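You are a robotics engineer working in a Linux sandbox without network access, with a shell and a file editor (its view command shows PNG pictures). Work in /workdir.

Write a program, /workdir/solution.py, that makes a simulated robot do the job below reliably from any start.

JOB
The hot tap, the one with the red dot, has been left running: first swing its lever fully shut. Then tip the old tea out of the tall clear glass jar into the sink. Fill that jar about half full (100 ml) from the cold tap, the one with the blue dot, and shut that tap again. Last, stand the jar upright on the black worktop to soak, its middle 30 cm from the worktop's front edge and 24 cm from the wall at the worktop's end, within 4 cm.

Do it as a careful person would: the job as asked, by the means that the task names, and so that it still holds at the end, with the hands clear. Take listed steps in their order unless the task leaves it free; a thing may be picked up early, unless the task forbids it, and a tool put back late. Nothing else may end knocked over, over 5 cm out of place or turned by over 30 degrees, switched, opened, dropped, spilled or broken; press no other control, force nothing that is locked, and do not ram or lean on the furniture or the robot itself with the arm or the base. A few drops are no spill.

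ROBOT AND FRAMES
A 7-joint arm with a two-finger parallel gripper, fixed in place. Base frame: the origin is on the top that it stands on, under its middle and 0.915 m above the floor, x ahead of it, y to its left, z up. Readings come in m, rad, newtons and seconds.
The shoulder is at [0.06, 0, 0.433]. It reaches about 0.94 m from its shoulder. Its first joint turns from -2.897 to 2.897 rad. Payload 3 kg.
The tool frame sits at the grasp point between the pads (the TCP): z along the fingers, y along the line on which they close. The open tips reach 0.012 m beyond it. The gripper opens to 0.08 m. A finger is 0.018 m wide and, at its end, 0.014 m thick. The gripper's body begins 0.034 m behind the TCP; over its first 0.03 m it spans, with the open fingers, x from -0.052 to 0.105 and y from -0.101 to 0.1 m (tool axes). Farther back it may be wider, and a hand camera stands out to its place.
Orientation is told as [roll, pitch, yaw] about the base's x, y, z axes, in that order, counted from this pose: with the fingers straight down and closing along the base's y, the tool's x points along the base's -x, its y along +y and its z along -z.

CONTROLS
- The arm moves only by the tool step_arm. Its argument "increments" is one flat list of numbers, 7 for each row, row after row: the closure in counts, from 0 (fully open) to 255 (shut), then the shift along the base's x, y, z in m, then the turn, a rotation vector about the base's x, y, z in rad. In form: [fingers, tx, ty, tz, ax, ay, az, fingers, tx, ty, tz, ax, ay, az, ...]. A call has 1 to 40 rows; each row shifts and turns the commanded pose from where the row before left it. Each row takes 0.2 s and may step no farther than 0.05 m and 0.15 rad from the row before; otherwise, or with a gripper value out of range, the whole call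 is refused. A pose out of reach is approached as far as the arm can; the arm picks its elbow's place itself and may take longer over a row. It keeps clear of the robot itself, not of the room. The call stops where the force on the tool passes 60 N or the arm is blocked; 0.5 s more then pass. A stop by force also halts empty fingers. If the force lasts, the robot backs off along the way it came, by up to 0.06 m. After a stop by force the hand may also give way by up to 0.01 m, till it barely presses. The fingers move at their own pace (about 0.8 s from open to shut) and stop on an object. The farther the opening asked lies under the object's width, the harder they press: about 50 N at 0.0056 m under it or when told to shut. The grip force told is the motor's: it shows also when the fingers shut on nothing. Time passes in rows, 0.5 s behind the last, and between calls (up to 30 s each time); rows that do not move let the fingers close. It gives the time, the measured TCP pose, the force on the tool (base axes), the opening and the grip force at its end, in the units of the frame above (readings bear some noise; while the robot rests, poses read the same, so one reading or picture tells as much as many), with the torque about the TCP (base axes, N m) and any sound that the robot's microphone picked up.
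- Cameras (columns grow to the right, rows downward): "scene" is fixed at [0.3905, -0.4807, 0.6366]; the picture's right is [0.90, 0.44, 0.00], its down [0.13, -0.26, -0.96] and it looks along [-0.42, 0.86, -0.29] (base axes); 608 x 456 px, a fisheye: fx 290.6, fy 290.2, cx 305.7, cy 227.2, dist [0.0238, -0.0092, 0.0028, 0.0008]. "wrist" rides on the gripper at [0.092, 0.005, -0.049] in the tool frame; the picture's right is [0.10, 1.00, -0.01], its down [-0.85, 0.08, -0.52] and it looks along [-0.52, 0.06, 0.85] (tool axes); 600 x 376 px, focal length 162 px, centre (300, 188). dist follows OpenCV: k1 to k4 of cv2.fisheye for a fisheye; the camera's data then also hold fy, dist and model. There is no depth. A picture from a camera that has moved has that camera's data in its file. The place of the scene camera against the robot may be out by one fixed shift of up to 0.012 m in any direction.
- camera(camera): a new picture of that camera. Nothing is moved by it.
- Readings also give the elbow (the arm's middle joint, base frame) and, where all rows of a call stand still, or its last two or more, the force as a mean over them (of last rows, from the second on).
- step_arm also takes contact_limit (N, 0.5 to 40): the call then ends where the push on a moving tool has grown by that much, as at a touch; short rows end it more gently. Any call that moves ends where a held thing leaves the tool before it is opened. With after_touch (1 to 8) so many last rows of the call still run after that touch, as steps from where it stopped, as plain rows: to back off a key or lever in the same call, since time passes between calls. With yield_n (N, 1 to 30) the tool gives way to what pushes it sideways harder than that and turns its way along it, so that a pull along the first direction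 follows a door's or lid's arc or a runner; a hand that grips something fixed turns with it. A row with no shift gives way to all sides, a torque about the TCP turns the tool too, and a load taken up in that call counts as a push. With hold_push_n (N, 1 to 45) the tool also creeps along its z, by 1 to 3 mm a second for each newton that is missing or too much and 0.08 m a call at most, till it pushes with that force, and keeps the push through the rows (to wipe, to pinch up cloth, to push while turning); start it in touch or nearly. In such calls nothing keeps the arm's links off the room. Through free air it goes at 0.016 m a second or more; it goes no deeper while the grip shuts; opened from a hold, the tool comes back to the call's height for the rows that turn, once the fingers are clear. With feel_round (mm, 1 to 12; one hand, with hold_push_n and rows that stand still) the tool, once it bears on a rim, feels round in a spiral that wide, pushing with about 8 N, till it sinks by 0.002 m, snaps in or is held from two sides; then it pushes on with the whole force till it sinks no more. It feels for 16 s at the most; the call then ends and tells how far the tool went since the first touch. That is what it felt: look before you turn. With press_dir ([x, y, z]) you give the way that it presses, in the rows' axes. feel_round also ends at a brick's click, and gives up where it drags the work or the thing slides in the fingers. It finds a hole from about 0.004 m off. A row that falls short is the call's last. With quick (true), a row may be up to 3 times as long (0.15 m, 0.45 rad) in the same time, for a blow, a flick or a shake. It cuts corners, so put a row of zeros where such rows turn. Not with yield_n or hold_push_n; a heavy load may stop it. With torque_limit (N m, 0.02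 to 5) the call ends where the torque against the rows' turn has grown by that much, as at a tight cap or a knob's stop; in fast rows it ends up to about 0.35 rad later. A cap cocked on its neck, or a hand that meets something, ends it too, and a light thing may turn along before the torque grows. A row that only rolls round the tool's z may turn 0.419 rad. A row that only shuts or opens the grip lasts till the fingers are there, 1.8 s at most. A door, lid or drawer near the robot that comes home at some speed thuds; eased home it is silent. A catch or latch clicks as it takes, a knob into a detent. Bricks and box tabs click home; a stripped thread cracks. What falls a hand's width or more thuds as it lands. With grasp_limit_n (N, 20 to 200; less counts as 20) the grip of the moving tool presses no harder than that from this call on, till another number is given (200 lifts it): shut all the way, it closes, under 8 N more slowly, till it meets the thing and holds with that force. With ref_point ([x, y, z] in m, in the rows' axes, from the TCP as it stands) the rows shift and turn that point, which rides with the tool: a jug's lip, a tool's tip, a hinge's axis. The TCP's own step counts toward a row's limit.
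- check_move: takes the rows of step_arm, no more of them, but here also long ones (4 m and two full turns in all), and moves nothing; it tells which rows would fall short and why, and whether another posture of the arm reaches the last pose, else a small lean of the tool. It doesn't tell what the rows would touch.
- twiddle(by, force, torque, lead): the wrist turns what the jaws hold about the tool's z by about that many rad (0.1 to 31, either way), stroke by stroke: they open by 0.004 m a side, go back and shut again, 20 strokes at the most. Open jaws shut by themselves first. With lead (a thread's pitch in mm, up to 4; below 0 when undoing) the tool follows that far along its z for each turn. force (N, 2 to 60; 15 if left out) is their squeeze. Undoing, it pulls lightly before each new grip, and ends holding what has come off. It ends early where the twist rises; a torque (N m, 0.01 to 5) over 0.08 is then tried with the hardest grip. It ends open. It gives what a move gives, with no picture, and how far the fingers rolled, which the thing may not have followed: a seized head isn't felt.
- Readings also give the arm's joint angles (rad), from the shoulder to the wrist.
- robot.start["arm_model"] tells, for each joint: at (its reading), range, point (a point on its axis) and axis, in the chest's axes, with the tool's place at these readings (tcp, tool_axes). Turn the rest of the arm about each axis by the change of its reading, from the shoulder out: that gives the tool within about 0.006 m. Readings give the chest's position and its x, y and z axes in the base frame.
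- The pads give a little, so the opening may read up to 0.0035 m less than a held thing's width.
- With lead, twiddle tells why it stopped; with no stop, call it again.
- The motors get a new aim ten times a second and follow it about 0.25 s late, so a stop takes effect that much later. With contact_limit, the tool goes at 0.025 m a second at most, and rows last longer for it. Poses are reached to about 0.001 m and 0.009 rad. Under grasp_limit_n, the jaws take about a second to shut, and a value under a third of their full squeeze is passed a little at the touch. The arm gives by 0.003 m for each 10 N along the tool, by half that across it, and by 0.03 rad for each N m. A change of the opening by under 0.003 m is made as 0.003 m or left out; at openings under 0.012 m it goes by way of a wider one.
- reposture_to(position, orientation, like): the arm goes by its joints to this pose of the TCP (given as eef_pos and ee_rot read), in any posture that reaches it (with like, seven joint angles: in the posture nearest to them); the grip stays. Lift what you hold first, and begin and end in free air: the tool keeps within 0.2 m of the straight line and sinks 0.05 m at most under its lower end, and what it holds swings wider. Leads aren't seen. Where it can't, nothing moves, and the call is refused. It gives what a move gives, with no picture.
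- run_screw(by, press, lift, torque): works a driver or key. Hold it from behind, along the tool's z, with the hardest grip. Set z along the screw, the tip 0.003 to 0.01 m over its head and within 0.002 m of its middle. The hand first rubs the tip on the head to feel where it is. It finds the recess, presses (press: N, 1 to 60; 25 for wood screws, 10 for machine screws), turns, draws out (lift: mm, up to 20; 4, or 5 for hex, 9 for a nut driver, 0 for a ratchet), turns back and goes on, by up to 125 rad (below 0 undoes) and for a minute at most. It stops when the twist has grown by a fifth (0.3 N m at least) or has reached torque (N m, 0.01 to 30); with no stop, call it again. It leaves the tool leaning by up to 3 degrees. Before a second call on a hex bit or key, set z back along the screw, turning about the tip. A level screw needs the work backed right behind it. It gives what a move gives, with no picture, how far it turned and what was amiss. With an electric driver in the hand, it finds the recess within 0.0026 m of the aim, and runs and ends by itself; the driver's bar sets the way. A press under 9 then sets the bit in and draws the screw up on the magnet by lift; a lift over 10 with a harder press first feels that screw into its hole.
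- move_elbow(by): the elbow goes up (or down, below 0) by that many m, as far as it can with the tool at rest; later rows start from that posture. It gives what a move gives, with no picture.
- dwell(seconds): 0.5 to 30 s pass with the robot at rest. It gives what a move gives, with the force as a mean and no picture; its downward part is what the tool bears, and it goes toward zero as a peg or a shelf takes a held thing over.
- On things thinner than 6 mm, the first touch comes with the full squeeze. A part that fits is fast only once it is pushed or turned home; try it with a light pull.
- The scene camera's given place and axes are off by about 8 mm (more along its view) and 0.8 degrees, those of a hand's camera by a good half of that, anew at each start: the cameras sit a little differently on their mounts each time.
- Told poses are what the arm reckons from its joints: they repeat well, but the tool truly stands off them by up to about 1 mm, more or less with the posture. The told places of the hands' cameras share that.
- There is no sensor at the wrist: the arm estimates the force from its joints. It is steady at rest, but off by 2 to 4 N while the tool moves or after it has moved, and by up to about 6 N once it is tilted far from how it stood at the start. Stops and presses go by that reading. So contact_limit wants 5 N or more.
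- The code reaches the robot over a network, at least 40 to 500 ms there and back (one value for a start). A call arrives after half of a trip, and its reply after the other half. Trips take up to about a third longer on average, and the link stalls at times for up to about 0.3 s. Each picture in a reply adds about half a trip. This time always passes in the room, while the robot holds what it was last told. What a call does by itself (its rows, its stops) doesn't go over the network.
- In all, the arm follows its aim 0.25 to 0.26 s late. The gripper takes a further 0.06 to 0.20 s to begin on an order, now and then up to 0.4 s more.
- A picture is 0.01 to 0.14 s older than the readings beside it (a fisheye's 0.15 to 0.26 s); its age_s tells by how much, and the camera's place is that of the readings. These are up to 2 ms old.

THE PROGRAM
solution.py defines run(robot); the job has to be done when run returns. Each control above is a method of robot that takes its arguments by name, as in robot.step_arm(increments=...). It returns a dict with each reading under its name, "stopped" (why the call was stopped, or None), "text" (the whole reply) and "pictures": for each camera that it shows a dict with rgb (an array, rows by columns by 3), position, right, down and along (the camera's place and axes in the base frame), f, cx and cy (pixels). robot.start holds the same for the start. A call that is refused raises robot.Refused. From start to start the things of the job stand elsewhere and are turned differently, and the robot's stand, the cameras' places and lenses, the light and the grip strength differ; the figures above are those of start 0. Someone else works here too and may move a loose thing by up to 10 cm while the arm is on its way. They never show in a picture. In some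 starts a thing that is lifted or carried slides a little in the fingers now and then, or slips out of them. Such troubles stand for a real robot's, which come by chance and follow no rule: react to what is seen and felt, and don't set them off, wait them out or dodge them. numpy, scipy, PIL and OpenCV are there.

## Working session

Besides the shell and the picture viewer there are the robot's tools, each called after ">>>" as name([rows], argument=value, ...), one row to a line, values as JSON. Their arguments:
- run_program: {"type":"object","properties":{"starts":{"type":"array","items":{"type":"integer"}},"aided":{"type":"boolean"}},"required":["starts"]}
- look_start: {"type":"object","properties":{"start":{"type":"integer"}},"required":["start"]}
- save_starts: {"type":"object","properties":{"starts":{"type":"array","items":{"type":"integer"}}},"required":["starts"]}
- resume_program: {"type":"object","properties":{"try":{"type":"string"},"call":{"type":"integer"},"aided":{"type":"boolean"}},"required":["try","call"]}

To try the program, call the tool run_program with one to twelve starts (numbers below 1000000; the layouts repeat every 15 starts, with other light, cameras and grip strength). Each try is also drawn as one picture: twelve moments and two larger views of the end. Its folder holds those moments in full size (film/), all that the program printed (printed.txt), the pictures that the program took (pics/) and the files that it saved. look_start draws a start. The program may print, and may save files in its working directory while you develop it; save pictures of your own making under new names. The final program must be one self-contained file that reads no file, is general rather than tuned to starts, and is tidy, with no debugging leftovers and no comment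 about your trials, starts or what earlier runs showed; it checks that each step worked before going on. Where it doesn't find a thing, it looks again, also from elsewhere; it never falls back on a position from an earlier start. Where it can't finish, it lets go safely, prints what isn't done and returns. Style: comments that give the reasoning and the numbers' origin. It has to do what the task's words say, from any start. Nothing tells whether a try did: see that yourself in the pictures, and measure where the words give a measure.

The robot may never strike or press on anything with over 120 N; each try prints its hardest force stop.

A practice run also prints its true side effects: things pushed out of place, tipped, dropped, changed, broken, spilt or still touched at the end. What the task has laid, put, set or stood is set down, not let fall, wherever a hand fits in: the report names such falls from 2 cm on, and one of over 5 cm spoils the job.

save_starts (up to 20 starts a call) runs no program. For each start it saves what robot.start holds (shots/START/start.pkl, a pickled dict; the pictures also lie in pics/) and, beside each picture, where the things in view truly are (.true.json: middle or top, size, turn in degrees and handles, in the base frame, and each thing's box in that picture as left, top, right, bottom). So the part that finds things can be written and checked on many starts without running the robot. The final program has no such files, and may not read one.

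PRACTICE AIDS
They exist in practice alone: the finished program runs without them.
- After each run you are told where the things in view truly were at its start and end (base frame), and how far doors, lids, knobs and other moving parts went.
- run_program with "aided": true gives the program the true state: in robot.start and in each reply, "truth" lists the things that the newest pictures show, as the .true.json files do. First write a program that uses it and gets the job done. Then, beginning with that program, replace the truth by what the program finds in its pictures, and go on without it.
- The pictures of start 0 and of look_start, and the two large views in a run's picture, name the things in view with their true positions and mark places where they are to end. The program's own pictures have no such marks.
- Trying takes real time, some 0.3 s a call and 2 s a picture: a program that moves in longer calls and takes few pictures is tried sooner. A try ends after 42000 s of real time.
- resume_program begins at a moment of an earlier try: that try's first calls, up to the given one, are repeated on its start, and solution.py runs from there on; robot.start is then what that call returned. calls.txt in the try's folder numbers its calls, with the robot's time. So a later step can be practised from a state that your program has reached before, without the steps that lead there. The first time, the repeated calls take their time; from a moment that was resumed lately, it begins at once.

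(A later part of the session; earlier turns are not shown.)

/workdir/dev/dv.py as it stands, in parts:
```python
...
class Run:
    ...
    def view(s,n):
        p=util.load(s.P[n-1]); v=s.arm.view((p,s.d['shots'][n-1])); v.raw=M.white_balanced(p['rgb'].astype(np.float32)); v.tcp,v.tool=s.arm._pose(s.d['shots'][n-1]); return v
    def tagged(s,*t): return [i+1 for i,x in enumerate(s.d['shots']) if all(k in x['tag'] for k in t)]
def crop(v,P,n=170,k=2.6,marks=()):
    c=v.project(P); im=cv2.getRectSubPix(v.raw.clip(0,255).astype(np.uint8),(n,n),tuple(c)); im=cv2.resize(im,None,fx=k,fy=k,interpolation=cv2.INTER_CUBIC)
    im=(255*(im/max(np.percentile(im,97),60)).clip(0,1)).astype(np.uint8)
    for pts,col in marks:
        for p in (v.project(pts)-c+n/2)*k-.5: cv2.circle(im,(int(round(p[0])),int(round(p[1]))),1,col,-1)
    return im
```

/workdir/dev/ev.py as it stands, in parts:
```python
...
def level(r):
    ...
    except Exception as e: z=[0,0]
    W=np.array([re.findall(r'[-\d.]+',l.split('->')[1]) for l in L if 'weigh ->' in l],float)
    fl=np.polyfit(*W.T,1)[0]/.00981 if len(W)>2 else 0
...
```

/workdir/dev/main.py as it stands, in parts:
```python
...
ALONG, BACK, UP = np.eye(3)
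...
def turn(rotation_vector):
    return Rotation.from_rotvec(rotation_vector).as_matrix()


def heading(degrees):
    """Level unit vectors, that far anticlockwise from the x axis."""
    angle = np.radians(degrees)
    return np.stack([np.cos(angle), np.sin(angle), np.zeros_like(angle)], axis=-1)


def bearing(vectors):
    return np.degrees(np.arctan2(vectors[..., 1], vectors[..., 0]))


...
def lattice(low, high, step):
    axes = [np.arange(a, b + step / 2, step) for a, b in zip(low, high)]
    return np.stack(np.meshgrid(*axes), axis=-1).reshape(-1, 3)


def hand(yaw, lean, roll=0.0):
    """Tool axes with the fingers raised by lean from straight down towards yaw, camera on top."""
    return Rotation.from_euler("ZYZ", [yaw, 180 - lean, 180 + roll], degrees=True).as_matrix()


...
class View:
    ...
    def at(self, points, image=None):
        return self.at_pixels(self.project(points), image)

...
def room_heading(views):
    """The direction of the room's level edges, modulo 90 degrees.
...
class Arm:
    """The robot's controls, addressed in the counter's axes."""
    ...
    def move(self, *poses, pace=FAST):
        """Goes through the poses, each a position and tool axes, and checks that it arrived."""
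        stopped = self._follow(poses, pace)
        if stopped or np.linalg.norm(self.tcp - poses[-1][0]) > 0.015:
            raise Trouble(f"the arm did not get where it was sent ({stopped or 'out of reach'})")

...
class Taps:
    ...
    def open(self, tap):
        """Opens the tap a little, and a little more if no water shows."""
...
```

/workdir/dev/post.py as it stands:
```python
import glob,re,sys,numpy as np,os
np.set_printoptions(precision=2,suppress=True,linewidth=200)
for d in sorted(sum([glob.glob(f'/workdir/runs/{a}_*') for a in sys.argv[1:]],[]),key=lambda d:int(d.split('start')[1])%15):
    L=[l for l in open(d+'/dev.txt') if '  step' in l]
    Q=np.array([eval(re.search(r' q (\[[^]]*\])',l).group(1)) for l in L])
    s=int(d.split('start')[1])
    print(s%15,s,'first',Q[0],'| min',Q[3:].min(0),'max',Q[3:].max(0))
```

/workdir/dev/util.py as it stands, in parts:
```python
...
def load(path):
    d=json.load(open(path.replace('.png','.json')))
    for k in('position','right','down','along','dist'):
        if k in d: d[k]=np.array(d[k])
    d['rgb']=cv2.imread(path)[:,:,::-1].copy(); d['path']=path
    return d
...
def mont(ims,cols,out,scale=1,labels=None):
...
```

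```bash
cd /workdir; cd dev && cat > w1.py <<'E'
from dv import *
import re,os,sys
import matplotlib; matplotlib.use('Agg'); import matplotlib.pyplot as plt
src=open('ev.py').read().split('ims=[]')[0]; exec(src)
D=[d for d in sorted(glob.glob('/workdir/runs/01[12]_*')) if '147' not in d]
fig,ax=plt.subplots(4,6,figsize=(16,9))
for a,d in zip(ax.ravel(),D):
    r=Run(os.path.basename(d)); n,z=level(r)
    W=np.array([re.findall(r'[-\d.]+',l.split('->')[1]) for l in r.log if 'weigh ->' in l],float)
    a.plot(W[:,0]-W[0,0],(W[:,1]-W[0,1])/.00981,'o-'); a.set_title('%s %.1f'%(d[-3:],500*sum(z))); a.grid()
plt.tight_layout(); plt.savefig('b.png',dpi=80)
E
python w1.py; cat dv.py; grep -n -B4 -A6 weigh ../runs/012_start146/dev.txt | cut -c1-150
```

```text
import main as M, pickle, glob, util, numpy as np, cv2
class Run:
    def __init__(s,name):
        s.dir=glob.glob(f'/workdir/runs/{name}')[0]; s.d=pickle.load(open(s.dir+'/dev.pkl','rb'))
        s.P=sorted(glob.glob(s.dir+'/pics/*_wrist.png'))[1:]
        s.arm=M.Arm(type('R',(),{'start':None})); s.arm.counter=s.d['counter']; s.arm.seat=s.d['seat']
        s.log=open(s.dir+'/dev.txt').read().split('\n')
        s.mouth={}
        for l in s.log:
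            if ' mouth ' in l: s.mouth[int(l.split('pic ')[1].split()[0])]=np.array(l.split('[')[1].split(']')[0].split(),float)
    def view(s,n):
        p=util.load(s.P[n-1]); v=s.arm.view((p,s.d['shots'][n-1])); v.raw=M.white_balanced(p['rgb'].astype(np.float32)); v.tcp,v.tool=s.arm._pose(s.d['shots'][n-1]); return v
    def tagged(s,*t): return [i+1 for i,x in enumerate(s.d['shots']) if all(k in x['tag'] for k in t)]
def crop(v,P,n=170,k=2.6,marks=()):
    c=v.project(P); im=cv2.getRectSubPix(v.raw.clip(0,255).astype(np.uint8),(n,n),tuple(c)); im=cv2.resize(im,None,fx=k,fy=k,interpolation=cv2.INTER_CUBIC)
    im=(255*(im/max(np.percentile(im,97),60)).clip(0,1)).astype(np.uint8)
    for pts,col in marks:
        for p in (v.project(pts)-c+n/2)*k-.5: cv2.circle(im,(int(round(p[0])),int(round(p[1]))),1,col,-1)
    return im
128-163.9   step 4  [0.5126 0.0713 0.0132] F [0.1, -2.1, -0.4] gap 0.0585 49.1 q [0.949, 1.051, -0.147, 2.126, 2.03, 1.524, 0.033]  
129-163.9 mouth rim_match [0.5113 0.0688 0.0571] q 0.73 hand [ 42.7  -0.1 -10.4] pic 34 cpu 0.0
130-163.9 is_firm -> True
131-165.8   step 4  [0.5403 0.126  0.01  ] F [-1.4, -1.9, 1.8] gap 0.0585 48.9 q [1.011, 1.065, -0.079, 2.049, 2.124, 1.435, 0.058]  
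132:167.5 weigh -> (167.5, -1.7)
133:169.2 weigh -> (169.2, -1.54)
134:170.9 weigh -> (170.9, -1.39)
135:172.7 weigh -> (172.7, -1.24)
136:174.4 weigh -> (174.4, -1.13)
137-176.8   step 3  [0.5129 0.0727 0.0109] F [-0.1, -2.7, 0.6] gap 0.0591 48.9 q [0.948, 1.061, -0.145, 2.117, 2.033, 1.531, 0.026]  
138-178.3   step 4  [0.5048 0.026  0.0577] F [0.0, -1.3, -0.7] gap 0.0591 48.4 q [0.899, 0.923, -0.209, 2.229, 1.927, 1.55, 0.065]  
139-178.3 mouth rim_match [0.505  0.0242 0.1   ] q 0.75 hand [41.4  0.8 -9. ] pic 35 cpu 0.0
140-178.3 > put [ 0.7794 -0.0789 -0.016 ]
141-178.3 reaches -> True
142-178.3 _choose_yaw -> 24.219649533581176Traceback (most recent call last):
  File "/workdir/dev/w1.py", line 3, in <module>
    import matplotlib; matplotlib.use('Agg'); import matplotlib.pyplot as plt
    ^^^^^^^^^^^^^^^^^
ModuleNotFoundError: No module named 'matplotlib'
```

```bash
cd /workdir/dev && cat > w1.py <<'E'
from dv import *
import re,os,sys
src=open('ev.py').read().split('ims=[]')[0]; exec(src)
D=[d for d in sorted(glob.glob('/workdir/runs/01[12]_*')) if '147' not in d]
for d in D:
    r=Run(os.path.basename(d)); n,z=level(r)
    i=[k for k,l in enumerate(r.log) if 'weigh ->' in l]
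    W=np.array([re.findall(r'[-\d.]+',r.log[k].split('->')[1]) for k in i],float)
    t0=float(r.log[i[0]-1].split()[0]); t1=float(r.log[i[-1]+1].split()[0])
    V=100+2.29*(500*sum(z)-47.)
    print(d[-3:],'V %.0f'%V,'T %.1f'%(t1-t0),'flow %.1f'%(V/(t1-t0)),'cyc %.1f'%np.diff(W[:,0]).mean(),np.round(np.diff(W[:,1])/np.diff(W[:,0])/.00981,1))
E
python w1.py; cat > w2.py <<'E'
from dv import *
import os
ims=[];lab=[]
for name in '012_start146 012_start143 012_start149 011_start124 011_start131 011_start125'.split():
    r=Run(name)
    n=r.tagged('_fill')[-1]
    for k in (n,n+1):
        ims.append(crop(r.view(k),r.mouth[k]-[0,0,.015],190,1.7)); lab.append(name[-3:])
util.mont(ims,4,'b.png',1,lab)
E
python w2.py
```

```text
120 V 105 T 17.0 flow 6.2 cyc 1.6 [5.1 4.5 6.4 6.4 8.3 4.5 4.5 5.7]
121 V 101 T 12.3 flow 8.2 cyc 1.7 [7.8 7.2 9.  7.8 7.2]
122 V 100 T 14.1 flow 7.1 cyc 1.9 [8.6 6.4 5.4 7.1 6.8]
123 V 95 T 12.7 flow 7.5 cyc 1.9 [8.6 7.5 6.4 7.5]
124 V 102 T 13.4 flow 7.6 cyc 1.9 [6.4 7.9 7.  6.6 9.1]
125 V 99 T 12.8 flow 7.7 cyc 1.9 [8.6 5.9 7.5 9.6]
126 V 97 T 15.2 flow 6.4 cyc 1.7 [4.8 6.  5.4 7.2 6.6 6.6 6. ]
127 V 105 T 16.2 flow 6.5 cyc 1.7 [6.  5.4 6.6 6.  6.  5.4 5.4]
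128 V 103 T 13.0 flow 8.0 cyc 1.8 [7.4 6.2 8.4 6.8 7.9]
129 V 110 T 14.5 flow 7.6 cyc 1.6 [4.5 4.8 7.  6.4 7.6 7.6 7. ]
131 V 93 T 15.1 flow 6.1 cyc 1.6 [6.1 6.4 6.4 4.8 6.4 8.3 6.1]
132 V 101 T 14.7 flow 6.9 cyc 1.7 [6.  6.6 6.8 7.2 6.  5.7]
140 V 94 T 13.7 flow 6.8 cyc 1.9 [8.  7.1 7.  7.  5.6]
141 V 98 T 15.5 flow 6.3 cyc 1.6 [6.8 7.6 7.6 6.4 3.8 5.1 6.4]
142 V 105 T 15.1 flow 6.9 cyc 1.6 [5.1 6.4 6.4 6.1 6.4 7.  7.6]
143 V 111 T 14.5 flow 7.7 cyc 1.7 [-2.4  6.   9.1  5.7  6.2  7.8]
144 V 104 T 13.9 flow 7.5 cyc 1.7 [6.6 6.  7.2 7.8 6.6 7.2]
145 V 105 T 13.7 flow 7.7 cyc 1.8 [6.8 7.2 6.8 7.2 6.8 7.8]
146 V 81 T 11.0 flow 7.3 cyc 1.7 [9.6 9.  8.5 6.6]
148 V 103 T 13.0 flow 7.9 cyc 1.6 [8.9 8.3 7.5 6.4 7.6 6.4]
149 V 91 T 15.1 flow 6.1 cyc 1.7 [7.  7.2 6.  5.4 7.6 6.  6. ]
150 V 93 T 14.2 flow 6.5 cyc 1.8 [6.2 7.4 7.4 6.2 6.8 6.2]
151 V 101 T 13.4 flow 7.5 cyc 1.8 [7.8 7.9 6.6 6.2 7.4]
```

View /workdir/dev/b.png

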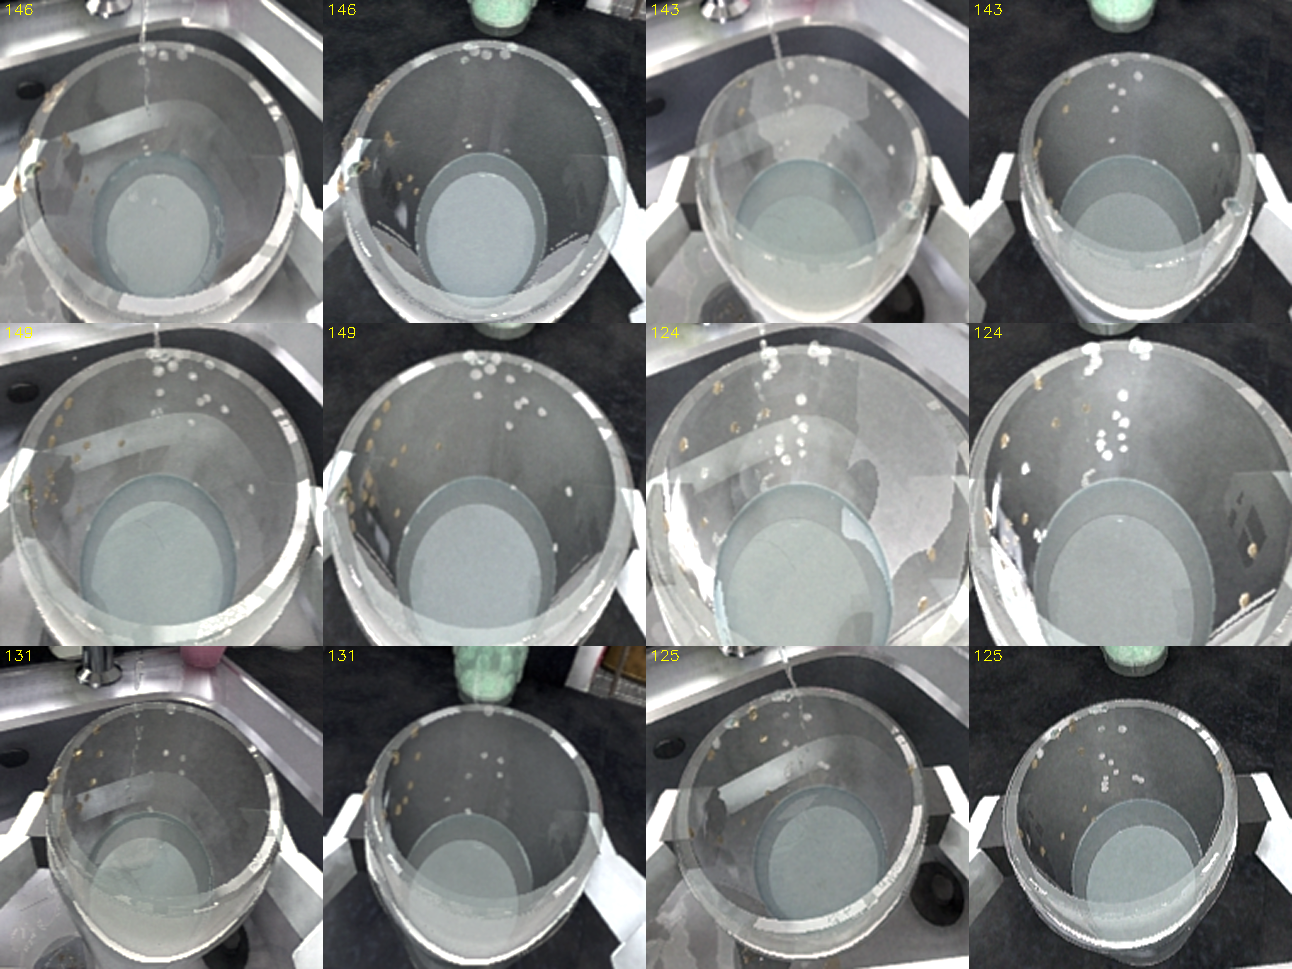

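```bash
cd /workdir/dev && cat > w3.py <<'E'
from dv import *
import re,os,sys,time
src=open('ev.py').read().split('ims=[]')[0]; exec(src)
def gauge(v,mouth,span=.006,band=.0012,k=.03):
    T=M.lattice((-span,-span,.006),(span,span,.085),.001)+mouth-.115*M.UP
    o=M.heading(np.arange(0,360,8.))
    def sc(T):
        P=T[:,None]+.027*o
        return np.tanh(np.nan_to_num(v.at(P+band*o,v.redness)-v.at(P-band*o,v.redness))/k).mean(1)
    b=T[sc(T).argmax()]; T=M.lattice(b-[.001*(span>0),.001*(span>0),.002],b+[.001*(span>0),.001*(span>0),.002],.00025); s=sc(T)
    return 1000*(T[s.argmax()]-mouth+.115*M.UP),s.max()
if __name__=='__main__':
  np.set_printoptions(precision=1,suppress=True)
  D=[d for d in sorted(glob.glob('/workdir/runs/01[012]_*')) if d.split('start')[1] not in('147','6','102')]
  for d in D:
    r=Run(os.path.basename(d)); m,z=level(r); n=r.tagged('_fill')[-1]
    print(d[-3:],'%.1f'%(500*sum(z)),*['| %s %.2f'%gauge(r.view(k),r.mouth[k]) for k in (n,n+1,m)],'| fixed %.1f'%gauge(r.view(n),r.mouth[n],0)[0][2],'| empty %.2f'%gauge(r.view(n-1),r.mouth[n-1])[1])
E
python w3.py; python - <<'E'
import json
L=json.load(open('/workdir/runs/008_start24/log.json'))
print([x['tag'] if isinstance(x,dict) else x[0] for x in L])
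E
```

```text
rt1 43.3 | [ 2.7  7.  35. ] 0.54 | [ 0.7  1.  43.8] 0.51 | [-0.3  0.8 43.5] 0.61 | fixed 49.0 | empty 0.23
100 46.5 | [-1.  -0.8 43.7] 0.77 | [-0.8 -0.8 42. ] 0.60 | [ 0.7  0.8 44.3] 0.39 | fixed 41.8 | empty 0.21
103 45.5 | [ 0.7  0.7 45.5] 0.64 | [-2.3 -0.5 50.2] 0.54 | [-3.3 -3.3 53.8] 0.54 | fixed 48.0 | empty 0.31
104 49.5 | [ 0.2 -0.8 51.2] 0.77 | [ 0.5  1.  50. ] 0.74 | [ 1.5  1.  46.8] 0.54 | fixed 49.7 | empty 0.31
105 46.3 | [-0.8  0.3 46.8] 0.80 | [-0.5 -0.3 48.3] 0.70 | [-1.  0. 48.] 0.62 | fixed 47.0 | empty 0.33
107 47.3 | [ 1.   1.  47.5] 0.57 | [-1.  -1.5 49.5] 0.56 | [-0.8 -0.5 49. ] 0.49 | fixed 49.5 | empty 0.21
109 45.8 | [-2.8 -5.2 52.5] 0.60 | [-1.5 -0.5 45.8] 0.61 | [-1.   0.  47.7] 0.56 | fixed 43.8 | empty 0.25
113 52.0 | [-0.  -0.5 51.2] 0.73 | [-0.3  0.8 51.7] 0.62 | [-0.   0.  51.8] 0.58 | fixed 50.5 | empty 0.30
114 49.3 | [ 1.   2.  45.7] 0.68 | [ 1.2  0.3 45.5] 0.59 | [ 0.2  1.  47.8] 0.54 | fixed 49.2 | empty 0.30
t26 49.8 | [-1.3 -2.5 50.7] 0.84 | [-2.3 -1.  49.3] 0.70 | [-0.5  0.3 49.7] 0.57 | fixed 46.3 | empty 0.29
120 49.3 | [-0.3 -0.3 46.5] 0.91 | [-0.  -0.5 48. ] 0.73 | [-0.5 -0.3 49. ] 0.47 | fixed 46.0 | empty 0.27
121 47.5 | [ 1.5  1.5 45. ] 0.78 | [ 0.5 -0.5 48.5] 0.69 | [-0.5 -0.5 48.7] 0.61 | fixed 48.0 | empty 0.24
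122 47.0 | [ 0.7  2.2 42.7] 0.85 | [ 1.7  0.8 44.5] 0.67 | [-0.5 -0.5 47.3] 0.47 | fixed 46.8 | empty 0.34
123 45.0 | [-0.8  0.  43.8] 0.88 | [-0.5  0.8 44. ] 0.75 | [-0.8 -1.5 47.5] 0.52 | fixed 43.3 | empty 0.31
124 47.8 | [-2.5 -3.5 48.5] 0.67 | [-2.  -0.5 46.5] 0.56 | [ 0.7  0.8 45.5] 0.47 | fixed 41.0 | empty 0.26
125 46.5 | [ 2.2  3.8 44. ] 0.84 | [ 1.2  2.8 38.3] 0.56 | [-1.   1.  44.5] 0.49 | fixed 52.3 | empty 0.41
126 45.8 | [ 0.7  1.5 43.5] 0.56 | [ 4.7  2.  38.5] 0.47 | [ 0.5  0.8 45. ] 0.51 | fixed 46.0 | empty 0.20
127 49.3 | [ 0.2  1.8 46. ] 0.92 | [ 0.2 -0.5 48.5] 0.78 | [ 1.7  1.  45.5] 0.51 | fixed 48.0 | empty 0.31
128 48.5 | [ 3.2  4.5 39.5] 0.60 | [-0.8  0.  48.3] 0.57 | [-0.3  0.5 48.5] 0.49 | fixed 47.8 | empty 0.28
129 51.5 | [ 1.2  1.5 46.8] 0.73 | [ 0.7  0.5 47.7] 0.57 | [ 0.5  1.  48.8] 0.57 | fixed 50.0 | empty 0.22
131 43.8 | [ 3.   4.  38.5] 0.62 | [ 2.5  2.5 40. ] 0.52 | [-1.  -0.5 46.5] 0.51 | fixed 45.5 | empty 0.21
132 47.5 | [-0.3  0.3 46.8] 0.80 | [ 0.2  0.3 48.2] 0.67 | [-0.8  0.  49.2] 0.56 | fixed 47.0 | empty 0.31
140 44.3 | [ 0.2  1.5 41.5] 0.68 | [ 1.2  0.5 41.8] 0.56 | [ 0.5  0.3 43.2] 0.46 | fixed 44.5 | empty 0.23
141 46.3 | [-2.  -4.7 46.5] 0.59 | [-4.3 -1.8 48. ] 0.68 | [-0.3  0.8 45.8] 0.62 | fixed 38.5 | empty 0.22
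142 49.0 | [-1.  -0.5 49.5] 0.85 | [ 0.2 -0.5 51. ] 0.65 | [ 1.7  4.  44.7] 0.51 | fixed 48.2 | empty 0.37
143 52.0 | [ 0.2 -0.5 45.8] 0.69 | [ 1.   0.3 45. ] 0.55 | [ 0.5  0.5 50.5] 0.47 | fixed 45.3 | empty 0.25
144 48.8 | [ 1.2  2.  46. ] 0.78 | [ 2.   1.3 44.5] 0.68 | [-3.  -2.5 54.5] 0.44 | fixed 49.2 | empty 0.34
145 49.3 | [-0.8 -1.  48. ] 0.90 | [-1.  -1.5 47.7] 0.70 | [-1.8  2.  51.5] 0.46 | fixed 46.5 | empty 0.44
146 38.5 | [ 0.2  0.8 42.3] 0.82 | [ 0.5 -0.3 40. ] 0.68 | [ 0.2  0.5 38.5] 0.47 | fixed 43.3 | empty 0.33
148 48.3 | [ 0.7  0.8 45.8] 0.70 | [ 2.5  0.5 45. ] 0.57 | [-0.  -0.3 48.8] 0.61 | fixed 47.8 | empty 0.30
149 43.3 | [ 0.7  0.3 42. ] 0.75 | [ 0.5  1.5 40.5] 0.64 | [ 2.2  1.3 38. ] 0.49 | fixed 42.8 | empty 0.16
150 43.8 | [ 0.5  1.3 41.8] 0.77 | [-0.5  0.  44. ] 0.68 | [-1.3  0.  45.5] 0.60 | fixed 43.3 | empty 0.24
151 47.3 | [-0.3 -0.5 47. ] 0.76 | [-1.8  0.8 49. ] 0.53 | [-0.3  1.  48.7] 0.35 | fixed 46.0 | empty 0.30
['survey', 'pre', 'held', 'held', 'emptied', 'held', 'pre', 'pre', 'held', 'prefill', 'held', 'pre', 'held', 'held']
```

```bash
cd /workdir/dev; cat > w4.py <<'E'
from dv import *
import re,os,sys,time
src=open('ev.py').read().split('ims=[]')[0]; exec(src)
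def gauge(v,mouth,band=.002,k=.03,arc=np.arange(0,360,8.)):
    Z=np.arange(.012,.1,.0005); o=M.heading(M.bearing(mouth-v.position)+arc)
    P=(mouth+(Z[:,None]-.115)*M.UP)[:,None]+.027*o
    s=np.tanh(np.nan_to_num(v.at(P+band*o,v.redness)-v.at(P-band*o,v.redness))/k).mean(1)
    return 1000*Z[s.argmax()],s.max()
if __name__=='__main__':
  np.set_printoptions(precision=1,suppress=True)
  D=[d for d in sorted(glob.glob('/workdir/runs/01[012]_*')) if d.split('start')[1] not in('147','6','102')]
  far=np.linspace(-80,80,40)
  for d in D:
    r=Run(os.path.basename(d)); m,z=level(r); n=r.tagged('_fill')[0]; e=[k for k in r.tagged('_close_in') if k<n][-1]
    g=lambda k,**a:'%.1f %.2f |'%gauge(r.view(k),r.mouth[k],**a)
    print(d[-3:],'%.1f %.1f |'%(1000*z[0],1000*z[1]),g(m-1),g(m-1,arc=far),g(m,arc=far),'empty',g(e-1),g(e-1,arc=far),g(e,arc=far))
E
python w4.py; grep -n -B9 -A2 "> inspect" ../runs/012_start140/dev.txt | tail -12 | sed 's/ q \[[^]]*\]//' | cut -c1-160; grep -n water_runs ../runs/012_start140/dev.txt
```

```text
rt1 44.5 42.0 | 43.0 0.66 | 43.0 0.63 | 44.5 0.76 | empty 74.5 0.15 | 76.0 0.13 | 87.5 0.15 |
100 48.0 45.0 | 45.5 0.44 | 45.5 0.47 | 48.0 0.70 | empty 98.5 0.12 | 68.0 0.14 | 31.5 0.08 |
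103 46.0 45.0 | 46.0 0.45 | 46.0 0.46 | 46.5 0.82 | empty 98.5 0.21 | 27.0 0.23 | 95.5 0.12 |
104 50.5 48.5 | 48.5 0.51 | 49.5 0.63 | 51.0 0.87 | empty 17.5 0.24 | 17.5 0.25 | 28.0 0.15 |
105 46.5 46.0 | 47.0 0.52 | 47.0 0.50 | 47.5 0.74 | empty 45.5 0.13 | 45.5 0.11 | 54.0 0.11 |
107 48.0 46.5 | 47.0 0.47 | 46.5 0.55 | 48.0 0.84 | empty 96.5 0.15 | 69.0 0.22 | 42.0 0.16 |
109 46.5 45.0 | 45.5 0.41 | 47.5 0.49 | 47.5 0.77 | empty 99.5 0.19 | 99.5 0.27 | 97.0 0.17 |
113 52.0 52.0 | 51.5 0.46 | 52.0 0.57 | 52.0 0.92 | empty 98.0 0.21 | 99.5 0.18 | 98.5 0.19 |
114 50.0 48.5 | 49.0 0.45 | 49.0 0.41 | 50.0 0.72 | empty 99.0 0.18 | 66.0 0.21 | 94.5 0.09 |
t26 50.0 49.5 | 50.0 0.44 | 50.5 0.46 | 50.5 0.75 | empty 97.0 0.19 | 82.5 0.17 | 76.0 0.14 |
120 49.0 49.5 | 49.0 0.56 | 49.0 0.55 | 49.0 0.78 | empty 20.5 0.09 | 95.0 0.16 | 68.5 0.09 |
121 48.0 47.0 | 47.5 0.49 | 48.0 0.55 | 48.5 0.81 | empty 96.0 0.13 | 62.0 0.18 | 56.5 0.10 |
122 47.5 46.5 | 47.0 0.50 | 47.5 0.47 | 47.5 0.81 | empty 15.5 0.11 | 97.5 0.14 | 96.5 0.06 |
123 46.0 44.0 | 45.0 0.56 | 45.0 0.65 | 46.5 0.82 | empty 14.0 0.19 | 99.0 0.12 | 98.0 0.05 |
124 48.5 47.0 | 47.5 0.44 | 47.5 0.43 | 48.5 0.78 | empty 86.0 0.13 | 33.5 0.14 | 66.5 0.15 |
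125 46.5 46.5 | 46.5 0.60 | 46.0 0.52 | 46.5 0.79 | empty 27.5 0.12 | 52.5 0.21 | 59.0 0.20 |
126 46.5 45.0 | 45.5 0.38 | 45.5 0.42 | 46.5 0.77 | empty 56.0 0.14 | 68.5 0.14 | 84.5 0.12 |
127 49.0 49.5 | 49.5 0.54 | 49.5 0.54 | 49.5 0.83 | empty 32.0 0.07 | 92.5 0.11 | 42.5 0.07 |
128 49.0 48.0 | 48.5 0.42 | 49.0 0.47 | 49.5 0.67 | empty 12.0 0.19 | 67.5 0.19 | 98.5 0.22 |
129 51.5 51.5 | 51.5 0.55 | 51.5 0.50 | 51.5 0.87 | empty 99.0 0.08 | 98.0 0.11 | 96.5 0.10 |
131 44.5 43.0 | 44.0 0.48 | 45.0 0.49 | 45.0 0.73 | empty 95.0 0.14 | 95.0 0.19 | 81.5 0.17 |
132 48.0 47.0 | 47.5 0.59 | 48.0 0.59 | 48.5 0.83 | empty 30.0 0.07 | 65.5 0.09 | 74.5 0.03 |
140 45.0 43.5 | 43.5 0.46 | 44.0 0.43 | 45.5 0.68 | empty 60.5 0.16 | 63.5 0.23 | 42.5 0.09 |
141 47.0 45.5 | 45.5 0.60 | 46.5 0.65 | 47.0 0.87 | empty 18.0 0.16 | 72.5 0.19 | 33.0 0.08 |
142 49.5 48.5 | 49.0 0.54 | 49.0 0.52 | 49.0 0.77 | empty 94.5 0.08 | 46.5 0.13 | 80.5 0.06 |
143 52.5 51.5 | 51.0 0.49 | 51.5 0.45 | 52.5 0.81 | empty 68.0 0.16 | 98.5 0.17 | 97.5 0.16 |
144 49.0 48.5 | 49.5 0.48 | 49.5 0.53 | 49.0 0.78 | empty 97.0 0.12 | 96.5 0.14 | 48.0 0.11 |
145 50.0 48.5 | 49.0 0.56 | 49.0 0.57 | 49.5 0.75 | empty 51.5 0.15 | 60.0 0.23 | 48.5 0.16 |
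146 39.5 37.5 | 38.0 0.49 | 39.5 0.41 | 40.0 0.70 | empty 93.5 0.27 | 26.0 0.18 | 24.5 0.10 |
148 49.0 47.5 | 47.0 0.46 | 47.5 0.47 | 49.0 0.81 | empty 96.5 0.20 | 68.5 0.20 | 93.0 0.15 |
149 43.5 43.0 | 44.0 0.50 | 43.5 0.56 | 43.5 0.83 | empty 17.5 0.13 | 80.5 0.15 | 83.0 0.10 |
150 44.0 43.5 | 43.5 0.63 | 44.0 0.66 | 44.0 0.91 | empty 99.0 0.10 | 49.0 0.15 | 70.0 0.07 |
151 48.5 46.0 | 46.5 0.45 | 46.5 0.44 | 49.0 0.65 | empty 98.5 0.18 | 97.5 0.16 | 94.0 0.08 |
19-27.6   step 6  [0.3677 0.2083 0.1791] F [-1.6, -1.6, 0.2] gap 0.0499 0.1  
20-30.1   step 8 {'contact_limit': 10} [0.3684 0.2079 0.1392] F [-3.1, -3.2, 0.1] gap 0.0499 0.0  
21-37.3   step 31  [0.3181 0.1923 0.1394] F [3.0, -3.1, -1.7] gap 0.0509 1.6  
22-40.1   step 17 {'contact_limit': 10} [0.3148 0.1941 0.1395] F [2.9, 0.1, -0.5] gap 0.0509 2.0 STOP stopped in row 10: the force on the tool changed by as muc
23-41.8   step 4  [0.331  0.1923 0.139 ] F [-1.9, -4.1, 0.6] gap 0.0502 0.0  
24-43.3   step 3  [0.3332 0.1532 0.1588] F [-0.7, -2.0, -0.4] gap 0.0502 0.0  
25-45.5   step 5  [0.3764 0.042  0.1267] F [-3.1, -3.4, 0.2] gap 0.08 0.1  
26-45.5 water_runs -> False
27-49.2   step 10  [0.42   0.1516 0.213 ] F [-0.8, -1.5, 0.8] gap 0.08 0.0  
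28:49.2 > inspect [[0.3299 0.2517 0.1481]
29- [0.5101 0.2505 0.148 ]]
30-50.9   step 4  [0.4203 0.1313 0.2382] F [-1.8, -3.1, -0.1] gap 0.08 0.0  
26:45.5 water_runs -> False
47:80.5 water_runs -> False
110:177.5 water_runs -> True
170:264.3 water_runs -> False
```

```bash
cd /workdir/dev && cat > w5.py <<'E'
from dv import *
import re,os
A=[]
for d in sorted(glob.glob('/workdir/runs/01[012]_*')):
    r=Run(os.path.basename(d)); tap=None; o=[]
    for l in r.log:
        if '> shut' in l: tap=int(l.split()[-1])
        if '> take' in l or '> open' in l: tap=None
        if tap is not None and 'STOP' in l:
            p=np.array(l.split('[')[1].split(']')[0].split(),float)+[.0175,0,0]
            o.append(M.bearing(p-r.d['dots'][tap])+90)
    A.append(d[-3:]+str(np.round(o,1)))
print(*A)
E
python w5.py; cp main.py main_012.py; cat > e7.py <<'E'

def run(robot):
    np.set_printoptions(precision=2,suppress=True,linewidth=200)
    arm=Arm(robot)
    yaw = (room_heading([arm.view((arm.reply["pictures"]["wrist"], arm.reply))]) + 22) % 90 - 22
    arm.counter = turn(np.radians(yaw) * UP)
    say=lambda t:print(t,arm.reply['clock'],np.array(arm.reply['joint angles']),arm.counter.T@arm.reply['elbow'],arm.tcp,arm.reply['stopped'])
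    say('start'); L=np.array((0.37, 0.05, 0.28))
    arm.move((L, arm.tool)); say('look')
    ori=Rotation.from_matrix(arm.counter@hand(90,45)@np.diag([-1.,1,-1])).as_euler('xyz')
    arm.reply=robot.reposture_to(position=(arm.counter@L).tolist(),orientation=ori.tolist(),like=[float(np.radians(yaw))-.2,-.3,0,2.9,1,1,.6]); say('rep')
    print(list(arm.reply))
    arm.move((L+[.15,0,0], arm.tool)); say('next')
E
cat main.py e7.py > ../solution.py
```

```text
rt1[0.6 0.6] 100[1.  0.6] 102[0.8] 103[ 1.  -0.5] 104[1.3 0.9] 105[1.  0.4] 107[1.5 0.7] 109[1.  0.4] 113[2.  0.6] 114[0.9 0.5] t26[ 0.9 -0.3] rt6[1.2] 120[1.1 1. ] 121[ 0.1 -0.1] 122[1.3 0.6] 123[0.6 0.9] 124[1.2 0.5] 125[1.2 0.8] 126[1.6 1.3] 127[ 0.8 -1. ] 128[1.  1.2] 129[0.9 0. ] 131[1.2 1.4] 132[0.2 0.2] 140[1.9 2.  1.4] 141[1.5 1.6] 142[1.5 0.9] 143[1.4 0.6] 144[1.  0.8] 145[0.7 0.9] 146[ 0.6 -0. ] 147[1.4] 148[1.6 0.6] 149[1.  0.7] 150[1.3 1.3] 151[1.2 1.1]
```

>>> run_program(starts=[147,131], aided=true)

```text
start 147: the program ran to its end; ended at 6 s after 3 calls; force stops 0; side effects: none; picture: runs/013_start147/film.png
truly, at the start (base frame, m): hot tap lever middle [0.313, 0.185, 0.129], turned to 40.0 degrees (shut 0.0, open 90.0); small glass jar middle [0.795, -0.061, 0.044], turned 104.0 degrees; sink middle [0.152, 0.019, -0.09], turned -94.0 degrees; worktop end top [0.807, -0.081, -0.013], turned -94.0 degrees; hand soap pump middle [0.478, 0.241, 0.177], slid to -0.0 (shut 0.0, open 0.013); cold tap lever middle [0.487, 0.169, 0.129], turned to 0.0 degrees (shut 0.0, open 90.0); bottle brush middle [0.157, 0.268, 0.01], turned -4.0 degrees; hand soap bottle middle [0.482, 0.247, 0.07], turned -33.0 degrees; pink dosing cup middle [0.595, 0.18, 0.016], turned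 -100.0 degrees
truly, at the end (base frame, m): hot tap lever middle [0.313, 0.185, 0.129], turned to 40.0 degrees (shut 0.0, open 90.0); small glass jar middle [0.795, -0.061, 0.044], turned 104.0 degrees; sink middle [0.152, 0.019, -0.09], turned -94.0 degrees; worktop end top [0.807, -0.081, -0.013], turned -94.0 degrees; cold tap lever middle [0.487, 0.169, 0.129], turned to 0.0 degrees (shut 0.0, open 90.0); hand soap pump middle [0.478, 0.241, 0.177], slid to -0.0 (shut 0.0, open 0.013); pink dosing cup middle [0.595, 0.18, 0.016], turned -100.0 degrees; hand soap bottle middle [0.482, 0.247, 0.07], turned -33.0 degrees; glass ramekin middle [0.727, 0.209, 0.006], turned -53.0 degrees; glass ramekin middle [0.803, 0.18, 0.006], turned -94.0 degrees
truly, parts that move: hot tap lever turns from 0 (shut) to 90 (open) degrees: 40 at the start, 40 to 40 on the way, 40 at the end; hand soap pump slides from 0 (shut) to 13 (open) mm: -0 at the start, -0 to -0 on the way, -0 at the end; cold tap lever turns from 0 (shut) to 90 (open) degrees: 0 at the start, 0 to 0 on the way, 0 at the end
start 0.0 [ 1.35 -0.77 -0.73  2.98 -0.65  0.9   1.22] [ 0.09 -0.18  0.7 ] [0.26 0.22 0.31] None
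look 1.8 [ 1.   -0.79 -1.1   2.91 -0.93  0.92  0.73] [ 0.03 -0.2   0.68] [0.37 0.05 0.28] None
rep 5.1 [-0.28 -0.29  0.03  2.88  0.96  1.02  0.65] [0.05 0.01 0.76] [0.37 0.05 0.28] None
['stopped', 'text', 'clock', 'eef_pos', 'ee_rot', 'contact_force', 'torque', 'finger_gap', 'finger_force', 'joint angles', 'elbow', 'chest position', 'chest axes', 'truth', 'pictures']
next 6.5 [-0.24  0.11  0.05  2.42  0.95  1.02  0.74] [ 0.18 -0.01  0.74] [0.52 0.05 0.28] None

start 131: the program ran to its end; ended at 7 s after 3 calls; force stops 0; side effects: none; picture: runs/013_start131/film.png
truly, at the start (base frame, m): hot tap lever middle [0.046, 0.428, 0.13], turned to 40.0 degrees (shut 0.0, open 90.0); small glass jar middle [0.617, 0.552, 0.046], turned -128.0 degrees; sink middle [0.09, 0.201, -0.088], turned -38.0 degrees; worktop end top [0.547, 0.682, -0.012], turned -38.0 degrees
truly, at the end (base frame, m): hot tap lever middle [0.046, 0.428, 0.13], turned to 40.0 degrees (shut 0.0, open 90.0); small glass jar middle [0.617, 0.552, 0.046], turned -128.0 degrees; sink middle [0.09, 0.201, -0.088], turned -38.0 degrees; worktop end top [0.547, 0.682, -0.012], turned -38.0 degrees; cold tap lever middle [0.159, 0.561, 0.13], turned to 0.0 degrees (shut 0.0, open 90.0); hand soap pump middle [0.094, 0.596, 0.179], slid to -0.0 (shut 0.0, open 0.013); hand soap bottle middle [0.091, 0.602, 0.071], turned 22.0 degrees; pink dosing cup middle [0.235, 0.674, 0.017], turned -31.0 degrees; sink plug middle [0.365, 0.447, -0.148], turned -84.0 degrees; glass ramekin middle [0.256, 0.78, 0.008], turned -2.0 degrees; bottle brush middle [-0.111, 0.347, 0.012], turned 52.0 degrees
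truly, parts that move: hot tap lever turns from 0 (shut) to 90 (open) degrees: 40 at the start, 40 to 40 on the way, 40 at the end; cold tap lever turns from 0 (shut) to 90 (open) degrees: 0 at the start, 0 to 0 on the way, 0 at the end; hand soap pump slides from 0 (shut) to 13 (open) mm: -0 at the start, -0 to -0 on the way, -0 at the end
start 0.0 [-0.17  0.36  0.26  1.84 -0.11  0.96  0.14] [ 0.15 -0.2   0.7 ] [ 0.47 -0.51  0.34] None
look 3.8 [ 0.48 -0.45  0.81  2.86  0.52  0.67  0.81] [-0.02  0.04  0.74] [0.37 0.05 0.28] None
rep 5.7 [ 0.78 -0.24  0.11  2.83  1.11  0.94  0.69] [ 0.04 -0.04  0.76] [0.37 0.05 0.28] None
['stopped', 'text', 'clock', 'eef_pos', 'ee_rot', 'contact_force', 'torque', 'finger_gap', 'finger_force', 'joint angles', 'elbow', 'chest position', 'chest axes', 'truth', 'pictures']
next 7.1 [0.76 0.15 0.12 2.37 1.02 0.95 0.8 ] [ 0.17 -0.05  0.73] [0.52 0.05 0.28] None
```

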